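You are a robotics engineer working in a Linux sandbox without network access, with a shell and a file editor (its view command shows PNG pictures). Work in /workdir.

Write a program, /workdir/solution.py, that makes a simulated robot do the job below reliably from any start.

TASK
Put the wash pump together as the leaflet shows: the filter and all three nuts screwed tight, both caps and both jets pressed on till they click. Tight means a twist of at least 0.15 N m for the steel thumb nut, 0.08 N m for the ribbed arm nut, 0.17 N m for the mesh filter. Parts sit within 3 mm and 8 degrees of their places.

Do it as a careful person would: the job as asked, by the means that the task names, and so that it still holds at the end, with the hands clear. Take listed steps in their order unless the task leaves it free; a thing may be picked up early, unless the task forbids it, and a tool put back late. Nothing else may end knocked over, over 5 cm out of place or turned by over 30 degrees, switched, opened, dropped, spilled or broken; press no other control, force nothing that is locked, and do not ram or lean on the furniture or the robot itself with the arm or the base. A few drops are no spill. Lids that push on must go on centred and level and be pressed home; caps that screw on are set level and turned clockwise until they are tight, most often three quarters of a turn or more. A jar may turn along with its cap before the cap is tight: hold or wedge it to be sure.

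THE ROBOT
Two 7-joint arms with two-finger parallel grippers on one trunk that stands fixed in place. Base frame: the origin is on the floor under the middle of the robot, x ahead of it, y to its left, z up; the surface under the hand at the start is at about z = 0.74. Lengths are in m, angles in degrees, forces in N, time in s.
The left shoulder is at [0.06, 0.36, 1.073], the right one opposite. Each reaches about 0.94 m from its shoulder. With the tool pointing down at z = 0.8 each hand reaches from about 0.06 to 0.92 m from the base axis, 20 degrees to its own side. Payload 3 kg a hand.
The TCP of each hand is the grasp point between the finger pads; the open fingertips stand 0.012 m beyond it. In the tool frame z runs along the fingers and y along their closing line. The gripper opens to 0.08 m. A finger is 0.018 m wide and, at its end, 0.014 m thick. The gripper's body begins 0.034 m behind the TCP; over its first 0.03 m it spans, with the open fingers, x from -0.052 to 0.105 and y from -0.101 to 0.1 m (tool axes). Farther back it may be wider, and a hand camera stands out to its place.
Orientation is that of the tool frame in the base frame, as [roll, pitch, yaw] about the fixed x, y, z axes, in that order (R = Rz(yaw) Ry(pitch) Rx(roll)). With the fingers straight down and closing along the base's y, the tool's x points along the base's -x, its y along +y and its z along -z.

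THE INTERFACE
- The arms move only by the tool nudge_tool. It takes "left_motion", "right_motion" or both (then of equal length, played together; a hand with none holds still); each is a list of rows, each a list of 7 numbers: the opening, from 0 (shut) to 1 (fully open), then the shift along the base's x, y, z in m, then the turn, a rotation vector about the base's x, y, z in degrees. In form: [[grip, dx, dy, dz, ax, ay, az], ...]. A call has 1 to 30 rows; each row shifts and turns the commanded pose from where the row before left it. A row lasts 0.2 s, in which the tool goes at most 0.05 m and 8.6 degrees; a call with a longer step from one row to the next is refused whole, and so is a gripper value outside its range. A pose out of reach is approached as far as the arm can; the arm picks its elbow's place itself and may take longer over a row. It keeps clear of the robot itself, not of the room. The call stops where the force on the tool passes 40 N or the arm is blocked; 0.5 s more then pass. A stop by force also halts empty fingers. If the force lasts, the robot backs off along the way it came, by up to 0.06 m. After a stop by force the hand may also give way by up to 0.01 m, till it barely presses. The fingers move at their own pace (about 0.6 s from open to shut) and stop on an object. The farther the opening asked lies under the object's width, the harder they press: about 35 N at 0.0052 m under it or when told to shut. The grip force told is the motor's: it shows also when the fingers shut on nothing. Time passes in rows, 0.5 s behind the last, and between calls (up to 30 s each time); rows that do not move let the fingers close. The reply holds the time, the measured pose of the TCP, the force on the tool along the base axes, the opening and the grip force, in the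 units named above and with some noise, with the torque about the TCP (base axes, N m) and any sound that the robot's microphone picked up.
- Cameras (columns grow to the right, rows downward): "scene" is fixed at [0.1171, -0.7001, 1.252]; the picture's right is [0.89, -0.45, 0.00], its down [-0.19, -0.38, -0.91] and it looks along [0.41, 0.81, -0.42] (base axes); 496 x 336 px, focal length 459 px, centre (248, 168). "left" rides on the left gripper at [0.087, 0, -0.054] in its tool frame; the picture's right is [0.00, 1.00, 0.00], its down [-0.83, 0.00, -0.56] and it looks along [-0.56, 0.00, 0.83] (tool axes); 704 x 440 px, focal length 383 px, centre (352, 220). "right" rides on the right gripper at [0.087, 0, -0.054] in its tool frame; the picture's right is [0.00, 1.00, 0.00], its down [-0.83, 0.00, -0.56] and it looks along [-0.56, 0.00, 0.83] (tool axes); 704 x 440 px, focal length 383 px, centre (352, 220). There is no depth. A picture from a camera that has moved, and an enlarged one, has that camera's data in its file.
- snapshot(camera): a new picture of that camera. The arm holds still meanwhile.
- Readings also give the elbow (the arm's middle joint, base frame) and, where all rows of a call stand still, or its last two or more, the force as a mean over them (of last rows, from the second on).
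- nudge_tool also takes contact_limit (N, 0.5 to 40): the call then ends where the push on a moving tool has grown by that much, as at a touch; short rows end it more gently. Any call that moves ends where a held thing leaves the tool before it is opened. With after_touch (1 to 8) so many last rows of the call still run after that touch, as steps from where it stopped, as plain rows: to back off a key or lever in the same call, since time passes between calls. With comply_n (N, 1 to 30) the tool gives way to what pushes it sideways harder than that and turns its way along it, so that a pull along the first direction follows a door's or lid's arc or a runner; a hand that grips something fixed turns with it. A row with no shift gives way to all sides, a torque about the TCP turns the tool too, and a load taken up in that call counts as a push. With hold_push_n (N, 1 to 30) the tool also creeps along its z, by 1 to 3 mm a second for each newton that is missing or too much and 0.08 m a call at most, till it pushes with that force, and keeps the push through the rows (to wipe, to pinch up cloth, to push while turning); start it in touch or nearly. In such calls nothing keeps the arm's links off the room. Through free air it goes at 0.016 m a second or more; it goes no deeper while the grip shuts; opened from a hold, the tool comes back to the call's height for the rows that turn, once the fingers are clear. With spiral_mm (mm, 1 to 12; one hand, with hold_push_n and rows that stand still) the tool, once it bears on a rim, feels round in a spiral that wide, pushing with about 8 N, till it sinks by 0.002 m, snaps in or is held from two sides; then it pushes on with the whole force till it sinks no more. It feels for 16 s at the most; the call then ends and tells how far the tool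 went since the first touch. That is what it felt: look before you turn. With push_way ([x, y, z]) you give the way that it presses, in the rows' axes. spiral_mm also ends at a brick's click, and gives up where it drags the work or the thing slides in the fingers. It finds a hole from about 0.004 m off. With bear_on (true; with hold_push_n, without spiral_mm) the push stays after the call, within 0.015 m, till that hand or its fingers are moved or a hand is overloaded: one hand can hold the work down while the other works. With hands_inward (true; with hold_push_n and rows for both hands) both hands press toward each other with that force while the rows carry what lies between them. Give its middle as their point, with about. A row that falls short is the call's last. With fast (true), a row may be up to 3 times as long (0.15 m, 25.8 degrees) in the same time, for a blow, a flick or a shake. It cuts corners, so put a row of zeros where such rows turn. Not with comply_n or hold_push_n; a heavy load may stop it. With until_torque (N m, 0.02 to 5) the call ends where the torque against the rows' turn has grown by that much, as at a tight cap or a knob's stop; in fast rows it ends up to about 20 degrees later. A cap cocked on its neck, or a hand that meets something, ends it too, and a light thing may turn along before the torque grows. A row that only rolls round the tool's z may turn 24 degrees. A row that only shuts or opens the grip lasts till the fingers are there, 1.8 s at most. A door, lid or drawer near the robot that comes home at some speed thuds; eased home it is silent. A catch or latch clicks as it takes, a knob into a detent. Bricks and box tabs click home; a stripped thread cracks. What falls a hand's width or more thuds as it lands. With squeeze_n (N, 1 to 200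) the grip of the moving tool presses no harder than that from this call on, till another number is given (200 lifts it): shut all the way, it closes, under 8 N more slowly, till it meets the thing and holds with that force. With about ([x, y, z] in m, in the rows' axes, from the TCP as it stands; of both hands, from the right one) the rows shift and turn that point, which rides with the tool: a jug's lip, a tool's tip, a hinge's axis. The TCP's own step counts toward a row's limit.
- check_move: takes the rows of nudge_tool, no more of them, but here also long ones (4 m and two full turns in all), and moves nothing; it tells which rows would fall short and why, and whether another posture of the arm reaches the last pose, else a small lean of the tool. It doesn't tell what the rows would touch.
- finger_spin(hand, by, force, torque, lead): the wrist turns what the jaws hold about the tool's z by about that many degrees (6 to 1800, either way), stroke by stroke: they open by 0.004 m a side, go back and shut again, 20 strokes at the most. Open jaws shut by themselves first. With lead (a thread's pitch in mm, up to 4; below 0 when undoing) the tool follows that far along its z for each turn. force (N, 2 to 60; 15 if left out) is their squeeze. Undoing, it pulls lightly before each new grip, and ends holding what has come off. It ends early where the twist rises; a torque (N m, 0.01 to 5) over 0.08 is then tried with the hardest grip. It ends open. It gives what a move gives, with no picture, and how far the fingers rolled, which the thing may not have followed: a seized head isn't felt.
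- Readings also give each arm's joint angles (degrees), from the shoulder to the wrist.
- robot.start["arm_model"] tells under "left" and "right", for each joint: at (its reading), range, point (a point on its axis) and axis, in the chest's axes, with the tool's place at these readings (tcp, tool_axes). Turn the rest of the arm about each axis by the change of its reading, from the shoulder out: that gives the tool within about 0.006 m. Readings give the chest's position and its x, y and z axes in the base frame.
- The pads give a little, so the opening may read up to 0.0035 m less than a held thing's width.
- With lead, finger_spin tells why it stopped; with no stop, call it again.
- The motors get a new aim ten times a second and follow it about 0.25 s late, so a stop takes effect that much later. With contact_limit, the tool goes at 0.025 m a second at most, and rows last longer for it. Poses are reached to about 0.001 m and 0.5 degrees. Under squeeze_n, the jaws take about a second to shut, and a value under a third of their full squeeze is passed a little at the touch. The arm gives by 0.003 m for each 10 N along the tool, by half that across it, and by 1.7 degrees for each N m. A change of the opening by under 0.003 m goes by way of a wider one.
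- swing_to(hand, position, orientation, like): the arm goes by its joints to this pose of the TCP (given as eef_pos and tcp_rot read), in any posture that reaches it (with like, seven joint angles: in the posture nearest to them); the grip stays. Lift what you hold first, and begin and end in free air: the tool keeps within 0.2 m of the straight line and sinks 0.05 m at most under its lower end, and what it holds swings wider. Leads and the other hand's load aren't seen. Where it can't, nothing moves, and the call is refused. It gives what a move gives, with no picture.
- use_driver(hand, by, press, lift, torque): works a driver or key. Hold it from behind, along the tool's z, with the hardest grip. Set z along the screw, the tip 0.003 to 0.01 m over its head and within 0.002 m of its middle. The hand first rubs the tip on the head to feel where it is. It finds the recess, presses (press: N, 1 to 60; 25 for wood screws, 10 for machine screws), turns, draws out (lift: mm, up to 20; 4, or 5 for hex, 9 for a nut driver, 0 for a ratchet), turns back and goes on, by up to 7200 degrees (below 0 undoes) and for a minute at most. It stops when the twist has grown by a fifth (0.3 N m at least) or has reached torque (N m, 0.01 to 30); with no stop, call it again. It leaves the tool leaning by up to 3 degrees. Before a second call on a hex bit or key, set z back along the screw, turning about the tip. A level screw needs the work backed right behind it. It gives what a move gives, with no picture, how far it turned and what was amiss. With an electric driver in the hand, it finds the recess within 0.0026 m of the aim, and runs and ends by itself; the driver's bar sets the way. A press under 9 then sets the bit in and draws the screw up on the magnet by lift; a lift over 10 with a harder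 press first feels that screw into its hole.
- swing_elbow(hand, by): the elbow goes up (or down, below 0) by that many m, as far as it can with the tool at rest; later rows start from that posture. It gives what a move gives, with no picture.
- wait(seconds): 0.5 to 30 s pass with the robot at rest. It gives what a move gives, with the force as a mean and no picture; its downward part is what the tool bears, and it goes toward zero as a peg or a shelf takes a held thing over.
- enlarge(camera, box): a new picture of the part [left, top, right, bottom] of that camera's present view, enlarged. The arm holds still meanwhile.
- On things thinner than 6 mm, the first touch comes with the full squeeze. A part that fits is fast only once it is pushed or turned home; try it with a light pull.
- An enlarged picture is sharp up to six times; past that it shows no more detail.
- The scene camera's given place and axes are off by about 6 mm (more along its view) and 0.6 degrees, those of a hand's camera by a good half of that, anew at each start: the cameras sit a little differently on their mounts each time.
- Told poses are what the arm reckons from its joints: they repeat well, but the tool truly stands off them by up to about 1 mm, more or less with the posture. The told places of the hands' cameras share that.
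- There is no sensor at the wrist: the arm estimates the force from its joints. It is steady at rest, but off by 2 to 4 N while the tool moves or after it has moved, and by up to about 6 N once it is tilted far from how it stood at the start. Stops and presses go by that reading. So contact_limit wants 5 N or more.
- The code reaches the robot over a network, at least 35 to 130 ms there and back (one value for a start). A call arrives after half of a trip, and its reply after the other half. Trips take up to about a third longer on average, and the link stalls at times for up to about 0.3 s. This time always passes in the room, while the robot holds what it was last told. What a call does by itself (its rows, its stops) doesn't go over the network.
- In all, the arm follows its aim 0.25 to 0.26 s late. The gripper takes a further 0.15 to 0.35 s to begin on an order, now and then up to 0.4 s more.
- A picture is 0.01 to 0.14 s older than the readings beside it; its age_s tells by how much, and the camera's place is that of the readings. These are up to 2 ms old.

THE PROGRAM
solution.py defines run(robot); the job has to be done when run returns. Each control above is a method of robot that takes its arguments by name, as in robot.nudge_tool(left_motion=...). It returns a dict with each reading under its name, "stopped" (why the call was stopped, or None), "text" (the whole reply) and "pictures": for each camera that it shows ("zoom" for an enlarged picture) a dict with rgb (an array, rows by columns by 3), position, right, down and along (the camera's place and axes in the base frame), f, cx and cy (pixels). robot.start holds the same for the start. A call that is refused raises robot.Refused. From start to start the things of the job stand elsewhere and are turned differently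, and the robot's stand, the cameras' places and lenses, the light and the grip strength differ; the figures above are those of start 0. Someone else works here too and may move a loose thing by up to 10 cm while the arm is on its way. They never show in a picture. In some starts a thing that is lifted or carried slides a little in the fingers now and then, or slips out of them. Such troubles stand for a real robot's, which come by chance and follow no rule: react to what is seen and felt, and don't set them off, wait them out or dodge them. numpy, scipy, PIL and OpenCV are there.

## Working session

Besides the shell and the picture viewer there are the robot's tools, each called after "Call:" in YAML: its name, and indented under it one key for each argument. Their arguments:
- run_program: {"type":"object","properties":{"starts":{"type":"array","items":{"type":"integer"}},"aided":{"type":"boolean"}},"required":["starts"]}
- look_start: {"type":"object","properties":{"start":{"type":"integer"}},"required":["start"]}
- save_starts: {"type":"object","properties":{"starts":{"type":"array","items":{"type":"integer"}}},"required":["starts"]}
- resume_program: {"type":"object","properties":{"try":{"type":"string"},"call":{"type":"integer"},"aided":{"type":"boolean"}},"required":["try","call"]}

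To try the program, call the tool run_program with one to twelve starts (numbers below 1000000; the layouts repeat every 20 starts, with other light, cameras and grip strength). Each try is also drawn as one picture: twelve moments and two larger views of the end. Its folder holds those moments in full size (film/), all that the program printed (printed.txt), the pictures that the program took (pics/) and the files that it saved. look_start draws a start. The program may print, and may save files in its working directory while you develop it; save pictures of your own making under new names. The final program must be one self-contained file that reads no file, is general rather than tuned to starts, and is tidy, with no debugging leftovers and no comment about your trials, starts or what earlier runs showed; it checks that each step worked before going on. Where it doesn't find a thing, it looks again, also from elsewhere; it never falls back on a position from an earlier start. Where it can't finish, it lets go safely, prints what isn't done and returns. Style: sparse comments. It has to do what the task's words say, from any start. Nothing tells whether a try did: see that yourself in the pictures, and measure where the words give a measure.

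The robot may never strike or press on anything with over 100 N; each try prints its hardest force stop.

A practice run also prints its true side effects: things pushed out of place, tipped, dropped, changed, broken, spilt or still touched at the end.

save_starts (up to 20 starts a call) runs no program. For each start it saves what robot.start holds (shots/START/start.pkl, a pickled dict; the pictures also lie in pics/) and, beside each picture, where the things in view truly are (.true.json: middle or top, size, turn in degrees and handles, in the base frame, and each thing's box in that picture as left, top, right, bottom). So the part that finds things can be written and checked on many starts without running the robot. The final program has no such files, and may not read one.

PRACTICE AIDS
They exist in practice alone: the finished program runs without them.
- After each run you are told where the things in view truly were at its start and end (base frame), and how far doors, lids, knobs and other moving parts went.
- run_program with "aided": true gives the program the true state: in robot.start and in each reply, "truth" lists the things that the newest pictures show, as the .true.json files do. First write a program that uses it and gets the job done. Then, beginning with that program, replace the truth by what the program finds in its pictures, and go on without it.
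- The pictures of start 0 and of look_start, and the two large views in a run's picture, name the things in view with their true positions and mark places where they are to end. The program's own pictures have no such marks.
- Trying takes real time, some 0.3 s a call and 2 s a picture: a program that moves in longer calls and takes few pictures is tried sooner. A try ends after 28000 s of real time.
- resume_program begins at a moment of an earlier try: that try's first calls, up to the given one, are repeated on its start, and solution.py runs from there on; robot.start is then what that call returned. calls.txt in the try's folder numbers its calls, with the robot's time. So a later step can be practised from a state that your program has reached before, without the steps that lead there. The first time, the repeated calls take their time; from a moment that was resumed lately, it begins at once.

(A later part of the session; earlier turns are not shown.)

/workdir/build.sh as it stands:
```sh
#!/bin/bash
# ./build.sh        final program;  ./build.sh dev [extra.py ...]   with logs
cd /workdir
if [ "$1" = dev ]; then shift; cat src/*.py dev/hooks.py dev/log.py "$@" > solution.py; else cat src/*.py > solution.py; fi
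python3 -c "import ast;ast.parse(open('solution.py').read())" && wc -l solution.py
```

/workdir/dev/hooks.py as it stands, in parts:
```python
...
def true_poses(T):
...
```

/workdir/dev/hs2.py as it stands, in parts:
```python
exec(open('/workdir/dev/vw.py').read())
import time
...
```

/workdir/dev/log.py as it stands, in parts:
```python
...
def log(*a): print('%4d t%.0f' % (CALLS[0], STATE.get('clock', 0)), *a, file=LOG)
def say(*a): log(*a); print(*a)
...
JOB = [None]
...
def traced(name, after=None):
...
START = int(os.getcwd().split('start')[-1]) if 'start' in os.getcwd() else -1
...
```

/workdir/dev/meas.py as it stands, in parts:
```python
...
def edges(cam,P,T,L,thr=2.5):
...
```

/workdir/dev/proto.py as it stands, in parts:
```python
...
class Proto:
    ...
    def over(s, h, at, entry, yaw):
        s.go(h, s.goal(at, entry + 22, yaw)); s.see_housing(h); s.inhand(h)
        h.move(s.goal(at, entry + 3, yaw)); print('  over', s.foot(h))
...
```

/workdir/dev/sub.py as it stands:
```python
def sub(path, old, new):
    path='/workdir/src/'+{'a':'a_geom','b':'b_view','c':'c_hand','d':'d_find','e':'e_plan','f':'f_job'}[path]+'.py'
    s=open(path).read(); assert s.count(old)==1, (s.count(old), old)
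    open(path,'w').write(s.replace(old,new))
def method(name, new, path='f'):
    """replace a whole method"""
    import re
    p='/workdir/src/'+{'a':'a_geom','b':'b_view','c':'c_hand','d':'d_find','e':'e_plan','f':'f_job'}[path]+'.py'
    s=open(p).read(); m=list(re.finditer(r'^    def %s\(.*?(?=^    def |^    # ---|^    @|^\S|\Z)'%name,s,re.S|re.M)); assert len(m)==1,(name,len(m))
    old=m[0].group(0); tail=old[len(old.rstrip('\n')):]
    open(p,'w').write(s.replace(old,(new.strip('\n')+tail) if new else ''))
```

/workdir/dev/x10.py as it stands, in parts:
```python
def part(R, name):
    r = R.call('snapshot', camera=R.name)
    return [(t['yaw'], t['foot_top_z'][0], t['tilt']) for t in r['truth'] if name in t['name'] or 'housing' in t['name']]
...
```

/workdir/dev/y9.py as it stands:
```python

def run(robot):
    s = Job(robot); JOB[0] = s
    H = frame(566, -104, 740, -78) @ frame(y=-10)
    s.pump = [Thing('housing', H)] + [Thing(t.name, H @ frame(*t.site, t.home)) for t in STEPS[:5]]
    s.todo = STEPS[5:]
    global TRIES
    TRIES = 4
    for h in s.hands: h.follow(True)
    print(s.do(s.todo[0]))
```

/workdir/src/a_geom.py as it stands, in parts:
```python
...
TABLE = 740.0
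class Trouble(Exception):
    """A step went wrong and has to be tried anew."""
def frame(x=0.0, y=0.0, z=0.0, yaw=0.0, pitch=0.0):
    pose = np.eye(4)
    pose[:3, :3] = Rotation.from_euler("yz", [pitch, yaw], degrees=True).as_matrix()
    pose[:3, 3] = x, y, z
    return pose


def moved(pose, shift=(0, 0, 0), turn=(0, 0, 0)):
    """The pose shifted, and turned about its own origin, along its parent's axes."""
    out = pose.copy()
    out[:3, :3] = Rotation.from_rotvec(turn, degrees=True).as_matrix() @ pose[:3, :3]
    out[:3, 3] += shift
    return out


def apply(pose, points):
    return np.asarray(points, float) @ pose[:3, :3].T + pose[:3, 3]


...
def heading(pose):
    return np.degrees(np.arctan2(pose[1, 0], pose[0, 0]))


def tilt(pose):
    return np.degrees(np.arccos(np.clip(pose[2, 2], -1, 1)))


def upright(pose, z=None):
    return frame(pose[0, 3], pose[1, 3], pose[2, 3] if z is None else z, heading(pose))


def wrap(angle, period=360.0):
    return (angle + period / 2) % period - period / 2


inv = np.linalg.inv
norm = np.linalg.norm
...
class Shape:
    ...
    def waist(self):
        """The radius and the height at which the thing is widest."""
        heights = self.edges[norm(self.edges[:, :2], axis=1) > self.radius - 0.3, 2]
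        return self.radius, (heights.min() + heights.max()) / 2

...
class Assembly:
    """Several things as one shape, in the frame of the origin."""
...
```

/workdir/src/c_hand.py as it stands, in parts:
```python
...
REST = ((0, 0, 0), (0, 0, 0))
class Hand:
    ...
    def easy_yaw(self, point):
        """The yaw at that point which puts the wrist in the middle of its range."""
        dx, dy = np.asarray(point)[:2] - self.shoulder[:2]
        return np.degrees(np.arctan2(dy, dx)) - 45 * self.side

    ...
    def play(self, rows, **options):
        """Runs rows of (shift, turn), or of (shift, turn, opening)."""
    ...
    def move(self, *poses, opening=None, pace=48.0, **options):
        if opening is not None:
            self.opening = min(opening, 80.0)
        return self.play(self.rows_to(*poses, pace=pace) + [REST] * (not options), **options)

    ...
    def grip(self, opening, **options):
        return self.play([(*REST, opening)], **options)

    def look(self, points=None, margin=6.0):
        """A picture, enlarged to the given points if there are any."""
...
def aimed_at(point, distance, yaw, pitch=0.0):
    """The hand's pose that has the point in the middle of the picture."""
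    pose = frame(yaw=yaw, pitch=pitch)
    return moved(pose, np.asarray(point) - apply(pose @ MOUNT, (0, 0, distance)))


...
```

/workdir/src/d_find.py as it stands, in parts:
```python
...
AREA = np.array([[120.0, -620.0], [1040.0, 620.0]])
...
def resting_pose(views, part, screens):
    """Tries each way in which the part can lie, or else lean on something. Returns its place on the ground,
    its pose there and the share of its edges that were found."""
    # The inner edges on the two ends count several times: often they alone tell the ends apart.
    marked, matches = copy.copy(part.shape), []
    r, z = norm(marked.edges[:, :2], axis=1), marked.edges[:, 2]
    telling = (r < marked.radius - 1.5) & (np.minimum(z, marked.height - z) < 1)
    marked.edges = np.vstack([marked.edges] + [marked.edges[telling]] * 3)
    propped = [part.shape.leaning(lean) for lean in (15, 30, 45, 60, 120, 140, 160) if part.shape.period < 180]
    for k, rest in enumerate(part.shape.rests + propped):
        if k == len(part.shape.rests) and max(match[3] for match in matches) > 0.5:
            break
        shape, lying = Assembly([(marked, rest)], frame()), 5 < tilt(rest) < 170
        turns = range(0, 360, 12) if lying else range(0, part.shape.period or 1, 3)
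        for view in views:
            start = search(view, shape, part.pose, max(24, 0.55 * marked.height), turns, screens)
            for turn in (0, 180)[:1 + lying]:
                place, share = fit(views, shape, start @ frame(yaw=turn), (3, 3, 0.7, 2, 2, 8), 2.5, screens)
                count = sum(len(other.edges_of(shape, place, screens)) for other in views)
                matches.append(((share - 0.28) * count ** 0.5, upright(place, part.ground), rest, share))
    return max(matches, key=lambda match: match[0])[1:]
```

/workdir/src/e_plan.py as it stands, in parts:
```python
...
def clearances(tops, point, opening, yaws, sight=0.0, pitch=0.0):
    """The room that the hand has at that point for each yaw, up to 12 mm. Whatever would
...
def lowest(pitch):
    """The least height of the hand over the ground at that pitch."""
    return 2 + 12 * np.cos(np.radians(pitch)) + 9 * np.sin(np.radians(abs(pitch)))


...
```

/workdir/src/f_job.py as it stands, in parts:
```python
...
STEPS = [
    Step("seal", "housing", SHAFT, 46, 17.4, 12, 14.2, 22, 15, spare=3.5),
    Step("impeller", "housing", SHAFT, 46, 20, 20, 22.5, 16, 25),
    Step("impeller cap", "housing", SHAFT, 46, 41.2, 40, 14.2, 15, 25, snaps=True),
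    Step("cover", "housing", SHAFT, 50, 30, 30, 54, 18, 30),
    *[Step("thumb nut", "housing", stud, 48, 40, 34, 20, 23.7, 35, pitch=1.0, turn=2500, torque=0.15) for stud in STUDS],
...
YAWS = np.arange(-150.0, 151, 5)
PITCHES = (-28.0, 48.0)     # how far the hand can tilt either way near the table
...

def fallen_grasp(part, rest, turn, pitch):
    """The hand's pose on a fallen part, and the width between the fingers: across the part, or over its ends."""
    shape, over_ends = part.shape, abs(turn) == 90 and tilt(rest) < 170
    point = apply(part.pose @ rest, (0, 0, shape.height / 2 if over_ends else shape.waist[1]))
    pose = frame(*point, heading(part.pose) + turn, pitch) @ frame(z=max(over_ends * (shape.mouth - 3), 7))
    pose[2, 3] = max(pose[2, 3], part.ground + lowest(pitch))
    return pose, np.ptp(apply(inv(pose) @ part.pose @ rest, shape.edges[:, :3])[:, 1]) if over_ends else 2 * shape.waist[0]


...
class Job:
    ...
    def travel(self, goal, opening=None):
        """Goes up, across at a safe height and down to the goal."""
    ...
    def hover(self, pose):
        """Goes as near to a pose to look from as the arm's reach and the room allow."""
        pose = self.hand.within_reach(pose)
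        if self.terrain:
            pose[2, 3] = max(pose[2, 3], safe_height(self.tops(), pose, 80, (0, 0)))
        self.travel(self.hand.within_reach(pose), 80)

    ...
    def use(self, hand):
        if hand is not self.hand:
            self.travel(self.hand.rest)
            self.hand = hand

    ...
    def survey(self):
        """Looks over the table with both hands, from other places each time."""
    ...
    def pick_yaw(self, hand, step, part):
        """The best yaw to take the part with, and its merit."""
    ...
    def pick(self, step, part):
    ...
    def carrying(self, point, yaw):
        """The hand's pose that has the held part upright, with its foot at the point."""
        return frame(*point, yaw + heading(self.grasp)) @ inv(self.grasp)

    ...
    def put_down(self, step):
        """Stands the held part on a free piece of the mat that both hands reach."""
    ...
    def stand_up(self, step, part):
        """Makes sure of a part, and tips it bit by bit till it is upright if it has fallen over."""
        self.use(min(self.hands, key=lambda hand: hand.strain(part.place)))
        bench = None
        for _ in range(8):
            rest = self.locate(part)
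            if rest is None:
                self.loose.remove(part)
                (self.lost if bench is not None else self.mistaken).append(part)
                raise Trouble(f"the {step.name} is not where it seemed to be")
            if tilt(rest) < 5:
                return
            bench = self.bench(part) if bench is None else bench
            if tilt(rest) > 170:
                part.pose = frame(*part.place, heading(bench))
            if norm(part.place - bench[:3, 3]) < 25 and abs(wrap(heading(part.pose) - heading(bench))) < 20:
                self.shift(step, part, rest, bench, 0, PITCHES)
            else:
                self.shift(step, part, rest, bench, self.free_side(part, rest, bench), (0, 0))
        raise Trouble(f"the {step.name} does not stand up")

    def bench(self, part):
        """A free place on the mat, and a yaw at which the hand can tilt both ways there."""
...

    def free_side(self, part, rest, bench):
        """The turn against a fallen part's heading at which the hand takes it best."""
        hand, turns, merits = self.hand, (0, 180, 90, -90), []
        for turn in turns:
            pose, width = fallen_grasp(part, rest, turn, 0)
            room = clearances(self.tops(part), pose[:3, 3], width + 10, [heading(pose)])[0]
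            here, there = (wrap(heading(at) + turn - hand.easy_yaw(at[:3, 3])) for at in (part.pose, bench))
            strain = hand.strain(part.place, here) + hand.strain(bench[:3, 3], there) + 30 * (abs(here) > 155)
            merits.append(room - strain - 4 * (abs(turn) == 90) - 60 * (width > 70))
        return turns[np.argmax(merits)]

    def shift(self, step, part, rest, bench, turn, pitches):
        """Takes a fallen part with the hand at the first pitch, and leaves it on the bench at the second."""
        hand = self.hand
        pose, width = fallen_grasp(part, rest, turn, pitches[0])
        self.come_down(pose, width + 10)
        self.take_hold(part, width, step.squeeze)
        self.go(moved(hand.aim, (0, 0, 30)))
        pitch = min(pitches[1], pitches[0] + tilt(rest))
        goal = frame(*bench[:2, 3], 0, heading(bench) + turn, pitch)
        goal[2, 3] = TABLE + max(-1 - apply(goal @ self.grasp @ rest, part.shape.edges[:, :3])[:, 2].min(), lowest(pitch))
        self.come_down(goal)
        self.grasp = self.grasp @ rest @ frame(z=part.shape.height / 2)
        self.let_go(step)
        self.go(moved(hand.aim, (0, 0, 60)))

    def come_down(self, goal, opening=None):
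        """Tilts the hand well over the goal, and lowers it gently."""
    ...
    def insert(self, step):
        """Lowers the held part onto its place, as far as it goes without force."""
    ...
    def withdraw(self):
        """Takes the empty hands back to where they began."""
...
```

```bash
cd /workdir && grep -n "class Shape" -A125 src/a_geom.py | sed -n 1,150p; cat dev/y3.py; cat dev/sub.py
```

```text
111:class Shape:
112-    """The edges and the volume of a thing that stands upright on z = 0."""
113-
114-    def __init__(self, lathes, edges=(), solid=None, half=None, period=0, reversible=False):
115-        self.lathes, self.solid, self.period, self.reversible = lathes, solid, period, reversible
116-        self.edges = np.vstack([c for lathe in lathes for c in lathe.creases] + list(edges))
117-        self.radius = lathes[0].outline[:, 0].max()
118-        self.height = max(lathe.outline[:, 1].max() for lathe in lathes)
119-        self.half = np.array(half or (self.radius, self.radius), float)
120-
121-    def holds(self, points):
122-        inside = self.solid(points[..., 0], points[..., 1], points[..., 2]) if self.solid else False
123-        for lathe in self.lathes:
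124-            inside = inside | lathe.holds(points)
125-        return inside
126-
127-    @cached_property
128-    def tops(self):
129-        """Points all over the upper surface."""
130-        axes = [np.linspace(0.3 - half, half - 0.3, int(half / 1.2) + 2) for half in self.half]
131-        points = np.stack(np.meshgrid(*axes, np.arange(self.height - 0.3, 0, -1.0)), -1)
132-        points = points.reshape(-1, *points.shape[2:])
133-        inside = self.holds(points)
134-        return points[np.arange(len(points)), inside.argmax(1)][inside.any(1)] + [0, 0, 0.3]
135-
136-    @cached_property
137-    def waist(self):
138-        """The radius and the height at which the thing is widest."""
139-        heights = self.edges[norm(self.edges[:, :2], axis=1) > self.radius - 0.3, 2]
140-        return self.radius, (heights.min() + heights.max()) / 2
141-
142-    @cached_property
143-    def mouth(self):
144-        """The radius of the innermost edge on the thing's top."""
145-        return norm(self.edges[self.edges[:, 2] > self.height - 0.2, :2], axis=1).min()
146-
147-    @cached_property
148-    def rests(self):
149-        """The poses in which the thing can lie by itself."""
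150-        if self.period >= 180:
151-            return [frame()]
152-        outline = np.round([(side * np.hypot(x, y), z) for x, y, z in self.edges[:, :3] for side in (1, -1)], 1)
153-        hull, poses = ConvexHull(outline), []
154-        for (out, up, _), ends in zip(hull.equations, outline[hull.simplices]):
155-            lean = abs(np.degrees(np.arctan2(out, -up)))
156-            if out > -1e-6 and norm(ends[0] - ends[1]) > 2.5 and not (self.reversible and lean > 170):
157-                poses.append(self.leaning(lean))
158-        return poses
159-
160-    def leaning(self, lean):
161-        """The pose in which the thing touches the table with its middle over the origin and its top toward -x."""
162-        low = apply(frame(pitch=-lean), self.edges[:, :3])[:, 2].min()
163-        return frame(np.sin(np.radians(lean)) * self.height / 2, 0, -low, 0, -lean)
164-
165-    def edges_from(self, eye):
166-        return np.vstack([self.edges] + [c for lathe in self.lathes for c in lathe.contours(eye)])
167-
168-    def hides(self, points, eye):
169-        near, far, ways = cross_box(points, eye, [*-self.half, 0], [*self.half, self.height])
170-        hidden = far > near
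171-        near, far = near[hidden, None], far[hidden, None]
172-        steps = near + (far - near) * np.linspace(0, 1, 28) ** 1.7
173-        hidden[hidden] = self.holds(points[hidden, None] + steps[..., None] * ways[hidden, None]).any(1)
174-        return hidden
175-
176-
177-def cross_box(points, eye, low, high):
178-    """Where the rays from the points to the eye enter and leave a box."""
179-    ways = eye - points
180-    length = norm(ways, axis=1)
181-    ways = ways / length[:, None] + 1e-9
182-    ends = np.stack([(np.array(low) - points) / ways, (np.array(high) - points) / ways])
183-    return np.maximum(ends.min(0).max(1), 0.3), np.minimum(ends.max(0).min(1), length), ways
184-
185-
186-def ring(outer, inner, height, lead=0.8):
187-    return Lathe([(inner, 0), (outer, 0), (outer, height - 0.4), (outer - 0.4, height),
188-                  (inner + lead, height), (inner, height - lead), (inner, 0)])
189-
190-
191-def peg(radius, foot, top, bevel, at=(0.0, 0.0)):
192-    return Lathe([(0, foot), (radius, foot), (radius, top - bevel), (radius - bevel, top), (0, top)], at)
193-
194-
195-def cap(radius, height, bevel, bore, depth):
196-    return Lathe([(bore + 0.8, 0), (radius - 0.4, 0), (radius, 0.4), (radius, height - bevel), (radius - bevel, height),
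197-                  (0, height), (0, depth), (bore, depth), (bore, 0.8), (bore + 0.8, 0)])
198-
199-
200-DECK = 30.0
201-SHAFT, SUMP, SEAT = (-35.0, 0.0), (55.0, -24.0), (62.0, 42.0)
202-STUDS = [(-35.0, 48.0), (-35.0, -48.0)]
203-WELLS = [(SHAFT, 29.0, 12.0), (SUMP, 26.4, 10.0)]
204-PEGS = [(82.0, 0.0), (-82.0, 0.0)]
205-
206-
207-def housing_shape():
208-    def solid(x, y, z):
209-        inside = np.maximum(abs(x) - 94.9, abs(y) - 62.9) + np.maximum(z - DECK + 1.5, 0) < 0
210-        for at, radius, floor in WELLS + [(SEAT, 8.4, 20.0)]:
211-            inside &= (np.hypot(x - at[0], y - at[1]) > radius + 0.1 + np.maximum(z - DECK + 1, 0)) | (z < floor - 0.1)
212-        shaft = (np.maximum(abs(x - SHAFT[0]), abs(y)) < 3.2) & (z < 39)
213-        outlet = (np.hypot(x - SEAT[0], z - 14) < 9) & (abs(y - 73) < 10)
214-        return inside & (z < DECK - 0.1) | shaft | outlet
215-
216-    edges = [arc(*at, z, r) for at, radius, floor in WELLS
217-             for z, r in ((DECK, radius + 1), (DECK - 1, radius), (floor, radius))]
218-    for side in (1, -1):
219-        for inset, z in ((0, DECK - 1.5), (1.5, DECK)):
220-            edges.append(line((-85, side * (63 - inset), z), (85, side * (63 - inset), z)))
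221-            edges.append(line((side * (95 - inset), -53, z), (side * (95 - inset), 53, z)))
222-    seat = Lathe([(8.4, DECK), (12, DECK), (12, 37.5), (11.5, 38), (9.4, 38), (8.4, 37), (8.4, DECK)], SEAT)
223-    posts = [peg(2.9, DECK, 48, 0.7, at) for at in STUDS] + [peg(3.4, 39, 45.7, 0.6, SHAFT)]
224-    return Shape([seat] + posts, edges, solid, (95, 83), 360)
225-
226-
227-def cover_shape():
228-    def solid(x, y, z):
229-        r = np.hypot(x, abs(y) - 48)
230-        return (z < 3.7) & (r > 3.6) & ((r < 9.9) | (abs(x) < 8.9) & (abs(y) < 48))
231-
232-    edges = []
233-    for side in (1, -1):
234-        edges.append(arc(0, side * 48, 3.8, 3.5))
235-        for z in (0, 3.8):
236-            edges.append(arc(0, side * 48, z, 10, side * 90 - 110, side * 90 + 110))

# ======== drop-on-deck experiment
def run(robot):
    s = Job(robot); JOB[0] = s
    try:
        s.survey()
        rng = np.random.default_rng(START)
        names = ['seal', 'impeller', 'impeller cap', 'thumb nut', 'valve', 'valve cap', 'filter', 'strainer', 'thrust ring', 'arm nut', 'jet', 'cover', 'spray arm']
        gone = []; spots = [tuple(p) for p in rng.permutation([(18, 35), (10, -42), (-78, 38), (-78, -38)])]
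        for name in list(rng.permutation(names[:11]))[:6] + [names[11 + START % 2]]:
            step0 = next(t for t in STEPS if t.name == name); step = replace(step0, base='housing', site=(0, 900)); s.lost = []
            s.todo = [step] + [t for t in STEPS if t is not step0 and t not in gone]; s.mistaken = []
            try:
                if s.stale: s.survey()
                s.fresh = True
                part = [t for t in s.loose if t.name == name][0]
                s.use(min(s.hands, key=lambda h: h.strain(part.place))); h = s.hand
                s.pick(step, part)
                at = spots.pop(0); spots.append(at)
                point = apply(s.pump[0].pose, (*at, 48 + rng.choice([25, 40, 55])))
                s.travel(s.carrying(point, h.easy_yaw(point)))
                h.move(h.aim @ frame(pitch=rng.choice([0, 25, 40]) * (name not in ('cover', 'spray arm')))); h.play([(*REST, step.width + 14), REST, REST, REST, REST])
                s.held = None; part.pose = frame(*point[:2], TABLE); s.loose.append(part); s.lost.append(part); s.stale = True
                s.hover(aimed_at(part.place, 330, h.yaw)); h.look()
                t = truth(name, part.place); c = [p for n, p in true_poses(STATE['truth']) if n == name]
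                local = np.round((inv(s.pump[0].pose) @ min(c, key=lambda p: norm(p[:3, 3] - part.place)))[:3, 3]) if c else '?'
                log('DROPPED', name, local, t)
            except (Trouble, robot.Refused, IndexError) as e:
                say(name, 'not dropped:', e); s.stale = True
                if s.held: s.put_down(step)
                continue
            notes = []
            for attempt in range(3):
                try:
                    if s.held: s.put_down(step)
                    s.survey(); s.fresh = True
                    parts = [t for t in s.loose if t.name == name]
                    if len(parts) < sum(t.name == name for t in s.todo): raise Trouble('unseen')
                    for p in parts: s.stand_up(step, p)
                    for p in [t for t in s.loose if t.name == name and t.ground > TABLE]:
                        s.use(max(s.hands, key=lambda h: s.pick_yaw(h, step, p)[1])); s.pick(step, p); s.put_down(step)
                    s.hover(aimed_at(part.place, 400, s.hand.easy_yaw(part.place))); s.hand.look()
                    notes.append('DONE'); break
                except (Trouble, robot.Refused) as e:
                    notes.append(str(e)[-28:]); s.stale = True
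            else: gone.append(step0)
            say(name, local, t[-9:], notes, 'call', CALLS[0])
    except Exception:
        log(traceback.format_exc()); print(traceback.format_exc()[-400:])
def sub(path, old, new):
    path='/workdir/src/'+{'a':'a_geom','b':'b_view','c':'c_hand','d':'d_find','e':'e_plan','f':'f_job'}[path]+'.py'
    s=open(path).read(); assert s.count(old)==1, (s.count(old), old)
    open(path,'w').write(s.replace(old,new))
def method(name, new, path='f'):
    """replace a whole method"""
    import re
    p='/workdir/src/'+{'a':'a_geom','b':'b_view','c':'c_hand','d':'d_find','e':'e_plan','f':'f_job'}[path]+'.py'
    s=open(p).read(); m=list(re.finditer(r'^    def %s\(.*?(?=^    def |^    # ---|^    @|^\S|\Z)'%name,s,re.S|re.M)); assert len(m)==1,(name,len(m))
    old=m[0].group(0); tail=old[len(old.rstrip('\n')):]
    open(p,'w').write(s.replace(old,(new.strip('\n')+tail) if new else ''))
```

```bash
cd /workdir && export OPENBLAS_NUM_THREADS=1 && python3 - <<'EOF'
import sys; sys.path.insert(0,'/workdir/dev')
from sub import *
sub('f','''def fallen_grasp(part, rest, turn, pitch):
    """The hand's pose on a fallen part, and the width between the fingers: across the part, or over its ends."""
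    shape, over_ends = part.shape, abs(turn) == 90 and tilt(rest) < 170
    point = apply(part.pose @ rest, (0, 0, shape.height / 2 if over_ends else shape.waist[1]))
    pose = frame(*point, heading(part.pose) + turn, pitch) @ frame(z=max(over_ends * (shape.mouth - 3), 7))
    pose[2, 3] = max(pose[2, 3], part.ground + lowest(pitch))
    return pose, np.ptp(apply(inv(pose) @ part.pose @ rest, shape.edges[:, :3])[:, 1]) if over_ends else 2 * shape.waist[0]
''','''def fallen_grasp(part, rest, turn, aside, pitch):
    """The hand's pose on a fallen part, and the width between the fingers: across the part, or over its ends."""
    shape, over_ends = part.shape, turn % 180 > 0 and is_lying(rest)
    point = apply(part.pose @ rest, (0, 0, shape.height / 2 if over_ends else shape.waist[1]))
    pose = frame(*point, heading(part.pose) + turn, pitch) @ frame(aside, 0, max(over_ends * (shape.mouth - 3), 7))
    pose[2, 3] = max(pose[2, 3], part.ground + lowest(pitch))
    if not over_ends:
        return pose, 2 * shape.waist[0]
    across = apply(inv(pose) @ part.pose @ rest, shape.edges[:, :3])[:, 1]
    return pose @ frame(y=(across.min() + across.max()) / 2), np.ptp(across)
''')
sub('a','''def upright(pose, z=None):''','''def is_lying(pose):
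    return 5 < tilt(pose) < 170


def upright(pose, z=None):''')
sub('d','''Assembly([(marked, rest)], frame()), 5 < tilt(rest) < 170''','''Assembly([(marked, rest)], frame()), is_lying(rest)''')
sub('f','''"""Makes sure of a part, and tips it bit by bit till it is upright if it has fallen over."""''',
 '''"""Makes sure of a part; brings it into the open if it is hemmed in, and tips it upright if it has fallen over."""''')
sub('f','''            if tilt(rest) < 5:
                return
''','''            room = clearances(self.tops(part), part.place + [0, 0, step.hold], step.width + 12, YAWS).max()
            if tilt(rest) < 5 and (room > 2 or bench is not None):
                return
''')
sub('f','''                self.shift(step, part, rest, bench, 0, PITCHES)
            else:
                self.shift(step, part, rest, bench, self.free_side(part, rest, bench), (0, 0))''',
'''                self.shift(step, part, rest, bench, 0, 0, PITCHES)
            else:
                self.shift(step, part, rest, bench, *self.free_side(part, rest, bench), (0, 0))''')
method('free_side','''
    def free_side(self, part, rest, bench):
        """The turn against a fallen part's heading, and the offset along the pads, with which the hand takes it best."""
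        hand, tops, merits = self.hand, self.tops(part), {}
        for turn, aside in product(range(-165, 181, 15), (0, -5, 5)):
            pose, width = fallen_grasp(part, rest, turn, aside, 0)
            room = clearances(tops, pose[:3, 3], width + 10, [heading(pose)])[0]
            here, there = (wrap(heading(at) + turn - hand.easy_yaw(at[:3, 3])) for at in (part.pose, bench))
            strain = hand.strain(part.place, here) + hand.strain(bench[:3, 3], there) + 30 * (abs(here) > 155)
            slant = is_lying(rest) * (4 * (turn % 180 > 0) + 8 * (turn % 90 > 0) + 0.1 * abs(wrap(turn, 90)))
            merits[turn, aside] = min(room, 4 * room - 9) - strain - slant - 1.6 * abs(aside) - 60 * (width > 70)
        return max(merits, key=merits.get)
''')
sub('f','''    def shift(self, step, part, rest, bench, turn, pitches):''','''    def shift(self, step, part, rest, bench, turn, aside, pitches):''')
sub('f','''        pose, width = fallen_grasp(part, rest, turn, pitches[0])
        self.come_down(pose, width + 10)
''','''        pose, width = fallen_grasp(part, rest, turn, aside, pitches[0])
        self.come_down(pose, width + 10)
        # A part that is taken aslant turns as the fingers close.
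        if turn % 90 and is_lying(rest):
            hand.grip(0, squeeze_n=step.squeeze)
            width = max(hand.gap, 8)
''')
EOF
cat >> dev/log.py <<'EOF'
traced('free_side', lambda s, r, p, rest, b: log('  side', r, 'room %.1f' % clearances(s.tops(p), fallen_grasp(p, rest, *r, 0)[0][:3, 3], fallen_grasp(p, rest, *r, 0)[1] + 10, [heading(p.pose) + r[0]])[0]))
EOF
./build.sh dev && python3 dev/mock.py 22 | tail -3; ./build.sh dev dev/y9.py
```

```text
1804 solution.py
The pump is put together.
4.215819358825684
1814 solution.py
```

Call:
resume_program:
  try: "052_start1081"
  call: 225
  aided: false

```text
start 1081: the program ran to its end; ended at 737 s after 180 calls; force stops 0; side effects: none; picture: runs/054_start1081/film.png
truly, at the start (base frame, m): pump housing middle [0.566, -0.104, 0.764], turned -78.0 degrees; shaft seal middle [0.418, 0.201, 0.744], turned -108.0 degrees; pump impeller middle [0.475, 0.063, 0.75], turned -22.0 degrees; pump cover middle [0.553, 0.181, 0.778], turned 138.0 degrees; thrust ring middle [0.331, -0.284, 0.745], turned 134.0 degrees; spare spray arm middle [0.29, 0.182, 0.749], turned -99.0 degrees; drain valve middle [0.614, -0.239, 0.757], turned 147.0 degrees; coarse strainer middle [0.48, -0.321, 0.759], turned 125.0 degrees; impeller cap middle [0.354, -0.034, 0.745], turned -98.0 degrees; steel thumb nut middle [0.409, -0.258, 0.749], turned -118.0 degrees; steel thumb nut middle [0.418, -0.05, 0.749], turned 36.0 degrees; ribbed arm nut middle [0.383, 0.035, 0.748], turned 106.0 degrees; spray jet middle [0.276, -0.183, 0.746], turned 153.0 degrees; spray jet middle [0.576, -0.286, 0.746], turned 123.0 degrees; valve cap middle [0.366, -0.186, 0.752], turned 50.0 degrees; mesh filter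 middle [0.614, 0.05, 0.763], turned 90.0 degrees
truly, at the end (base frame, m): pump housing middle [0.565, -0.104, 0.764], turned -78.0 degrees; pump cover middle [0.549, -0.071, 0.808], turned 103.0 degrees; thrust ring middle [0.331, -0.284, 0.745], turned 134.0 degrees; spare spray arm middle [0.29, 0.182, 0.749], turned -99.0 degrees; drain valve middle [0.614, -0.239, 0.757], turned 147.0 degrees; coarse strainer middle [0.48, -0.321, 0.759], turned 125.0 degrees; steel thumb nut middle [0.595, -0.062, 0.783], turned -170.0 degrees; steel thumb nut middle [0.501, -0.082, 0.783], turned -41.0 degrees; ribbed arm nut middle [0.383, 0.035, 0.748], turned 106.0 degrees; spray jet middle [0.276, -0.183, 0.746], turned 153.0 degrees; spray jet middle [0.576, -0.286, 0.746], turned 123.0 degrees; valve cap middle [0.366, -0.186, 0.752], turned 50.0 degrees; mesh filter middle [0.614, 0.05, 0.763], turned 90.0 degrees; wash pump leaflet middle [0.778, -0.023, 0.873], turned -91.0 degrees; swing spout middle [0.36, 0.504, 0.783], turned 0.0 degrees; wooden spout rest middle [0.36, 0.504, 0.76], turned 0.0 degrees
thumb nut: the thumb nut is not where it was
True
```

```bash
cd /workdir && export OPENBLAS_NUM_THREADS=1 && grep -v "fit#" runs/054_start1081/log.txt | grep -E "side|rest |shift|!|over|tight" | cut -c1-160; cat > dev/y10.py <<'EOF'

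# ======== push-to-wall experiment
def run(robot):
    s = Job(robot); JOB[0] = s
    try:
        s.survey()
        rng = np.random.default_rng(START)
        names = ['seal', 'impeller cap', 'thumb nut', 'valve', 'arm nut', 'jet', 'thrust ring', 'jet']
        gone = []
        for k in range(4):
            name = names[(START * 3 + k * 3 + k // 2) % 8]
            step0 = next(t for t in STEPS if t.name == name); step = replace(step0, base='housing', site=(0, 900)); s.lost = []
            s.todo = [step] + [t for t in STEPS if t is not step0 and t not in gone]; s.mistaken = []
            for h in s.hands: h.failures = []
            try:
                if s.stale: s.survey()
                s.fresh = True
                part = [t for t in s.loose if t.name == name][0]
                s.use(min(s.hands, key=lambda h: h.strain(part.place))); h = s.hand
                s.pick(step, part)
                H = s.pump[0].pose; room = s.terrain.room(s.loose); opts = []
                for x, y, a in [(x, -63, -90) for x in (-70, -35, 0, 35, 70)] + [(x, 63, 90) for x in (-70, -35, 0)] + [(sx * 95, y, 90 - sx * 90) for sx in (1, -1) for y in (-35, 0, 35)]:
                    W = H @ frame(x, y, 0, a); c = np.int32((apply(W, (40, 0, 0))[:2] - AREA[0]) / 4 + .5)
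                    opts.append((min(room[c[1], c[0]], 55) - 2 * h.strain(W[:3, 3]) + rng.uniform(0, 5), W))
                W = max(opts, key=lambda o: o[0])[1]
                point = apply(W, (32, 0, 0)); fall = rng.random() < 0.7
                yaw = heading(W) + rng.choice([90, -90]) + rng.uniform(-15, 15)
                if fall:
                    yaw = heading(W) + rng.uniform(-180, 180)
                    if abs(wrap(yaw - h.easy_yaw(point))) > 100: yaw += 180
                    s.travel(s.carrying(point + [0, 0, 50], yaw)); h.move(h.aim @ frame(pitch=46)); h.play([(*REST, step.width + 14), REST, REST, REST, REST])
                else:
                    yaw = heading(W) if abs(wrap(heading(W) - h.easy_yaw(point))) < 100 else heading(W) + 180
                    s.travel(s.carrying(point + [0, 0, 1.5], yaw)); h.grip(step.width + 10)
                s.held = None; part.pose = frame(*point[:2], TABLE); s.loose.append(part); s.lost.append(part); s.stale = True
                def where():
                    s.hover(aimed_at(part.place, 300, h.easy_yaw(part.place))); h.look()
                    c = [(p, t) for t in STATE['truth'] for n, p in true_poses([t]) if n == name]
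                    p, t = min(c, key=lambda c: norm(c[0][:3, 3] - part.place))
                    return apply(inv(W), 1000 * np.array(t.get('middle') or t.get('centre'))), t['tilt']
                at, _ = where()
                if 0 < at[0] < 70 and abs(at[1]) < 30:
                    part.pose = frame(*apply(W, (at[0], at[1], 0)))
                    yaw = heading(W) if abs(wrap(heading(W) - h.easy_yaw(point))) < 100 else heading(W) + 180
                    s.travel(frame(*apply(W, (at[0] + 30, at[1], 14.5)), yaw), 0)
                    h.move(frame(*apply(W, (11 + 2 * min(part.shape.radius, part.shape.height) + rng.uniform(0, 4), at[1], 14.5)), yaw), pace=3, contact_limit=5)
                    h.move(moved(h.aim, W[:3, 0] * 5)); at, _ = where(); part.pose = frame(*apply(W, (at[0], at[1], 0)))
                at, tl = where()
                log('DROPPED', name, np.round(at), tl)
            except (Trouble, robot.Refused, IndexError, ValueError) as e:
                say(name, 'not dropped:', e); s.stale = True
                if s.held: s.put_down(step)
                continue
            notes = []
            for attempt in range(4):
                try:
                    if s.held: s.put_down(step)
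                    s.survey(); s.fresh = True
                    parts = [t for t in s.loose if t.name == name]
                    if len(parts) < sum(t.name == name for t in s.todo): raise Trouble('unseen')
                    p = min(parts, key=lambda t: norm(t.place - part.place))
                    s.stand_up(step, p)
                    p = min([t for t in s.loose if t.name == name], key=lambda t: t is not p)
                    s.use(max(s.hands, key=lambda h: s.pick_yaw(h, step, p)[1])); s.pick(step, p); s.put_down(step)
                    notes.append('DONE'); s.stale = False; break
                except (Trouble, robot.Refused) as e:
                    notes.append(str(e)[-28:]); s.stale = True; s.hand.failures.append(s.hand.pose)
            else: gone.append(step0)
            say(name, np.round(at), 'tilt', tl, notes, 'call', CALLS[0])
        s.withdraw()
    except Exception:
        log(traceback.format_exc()); print(traceback.format_exc()[-400:])
EOF
cat dev/hooks.py | grep -n "def true_poses" -A14; ./build.sh dev dev/y10.py
```

```text
  50 t453   ! pick Trouble('the thumb nut is not where it was')
  70 t496   rest 59 (459.51 -47.41 740.00 | -0.00 0.00 70.5) -
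  70 t496 free_side thumb nut  
  70 t496   side (-60, 0) room 10.2
  70 t496 shift thumb nut thumb nut     
  92 t532   rest 59 (374.63 -60.94 740.00 | 0.00 0.00 -117.0) -
  92 t532 shift thumb nut thumb nut     
 110 t565   rest 0 (378.21 -57.01 740.00 | 0.00 0.00 -123.4) -
 129 t593     r nudge 3 {'hold_push_n': 8, 'spiral_mm': 2} (501.80 -83.30 799.60 | 0.33 -0.37 -138.0) gap 22.5/38 [-0.9, 0.5, 0.3] [-0.03, 0.06, -0.11] stopped 
 136 t600   over 5.54
 176 t735   tight True -
 180 t737   over 0.20
 180 t737 ok   thumb nut r over 0.2 call 180 t737 real 554
28:def true_poses(T):
29-    out = []
30-    for t in T:
31-        n = NAMES.get(t['name'], t['name'])
32-        P = frame(t['centre'][0] * 1000, t['centre'][1] * 1000, t['foot_top_z'][0] * 1000, t['yaw'])
33-        if n == 'housing': P = P @ frame(0, -10)
34-        out.append((n, P))
35-    return out
1876 solution.py
```

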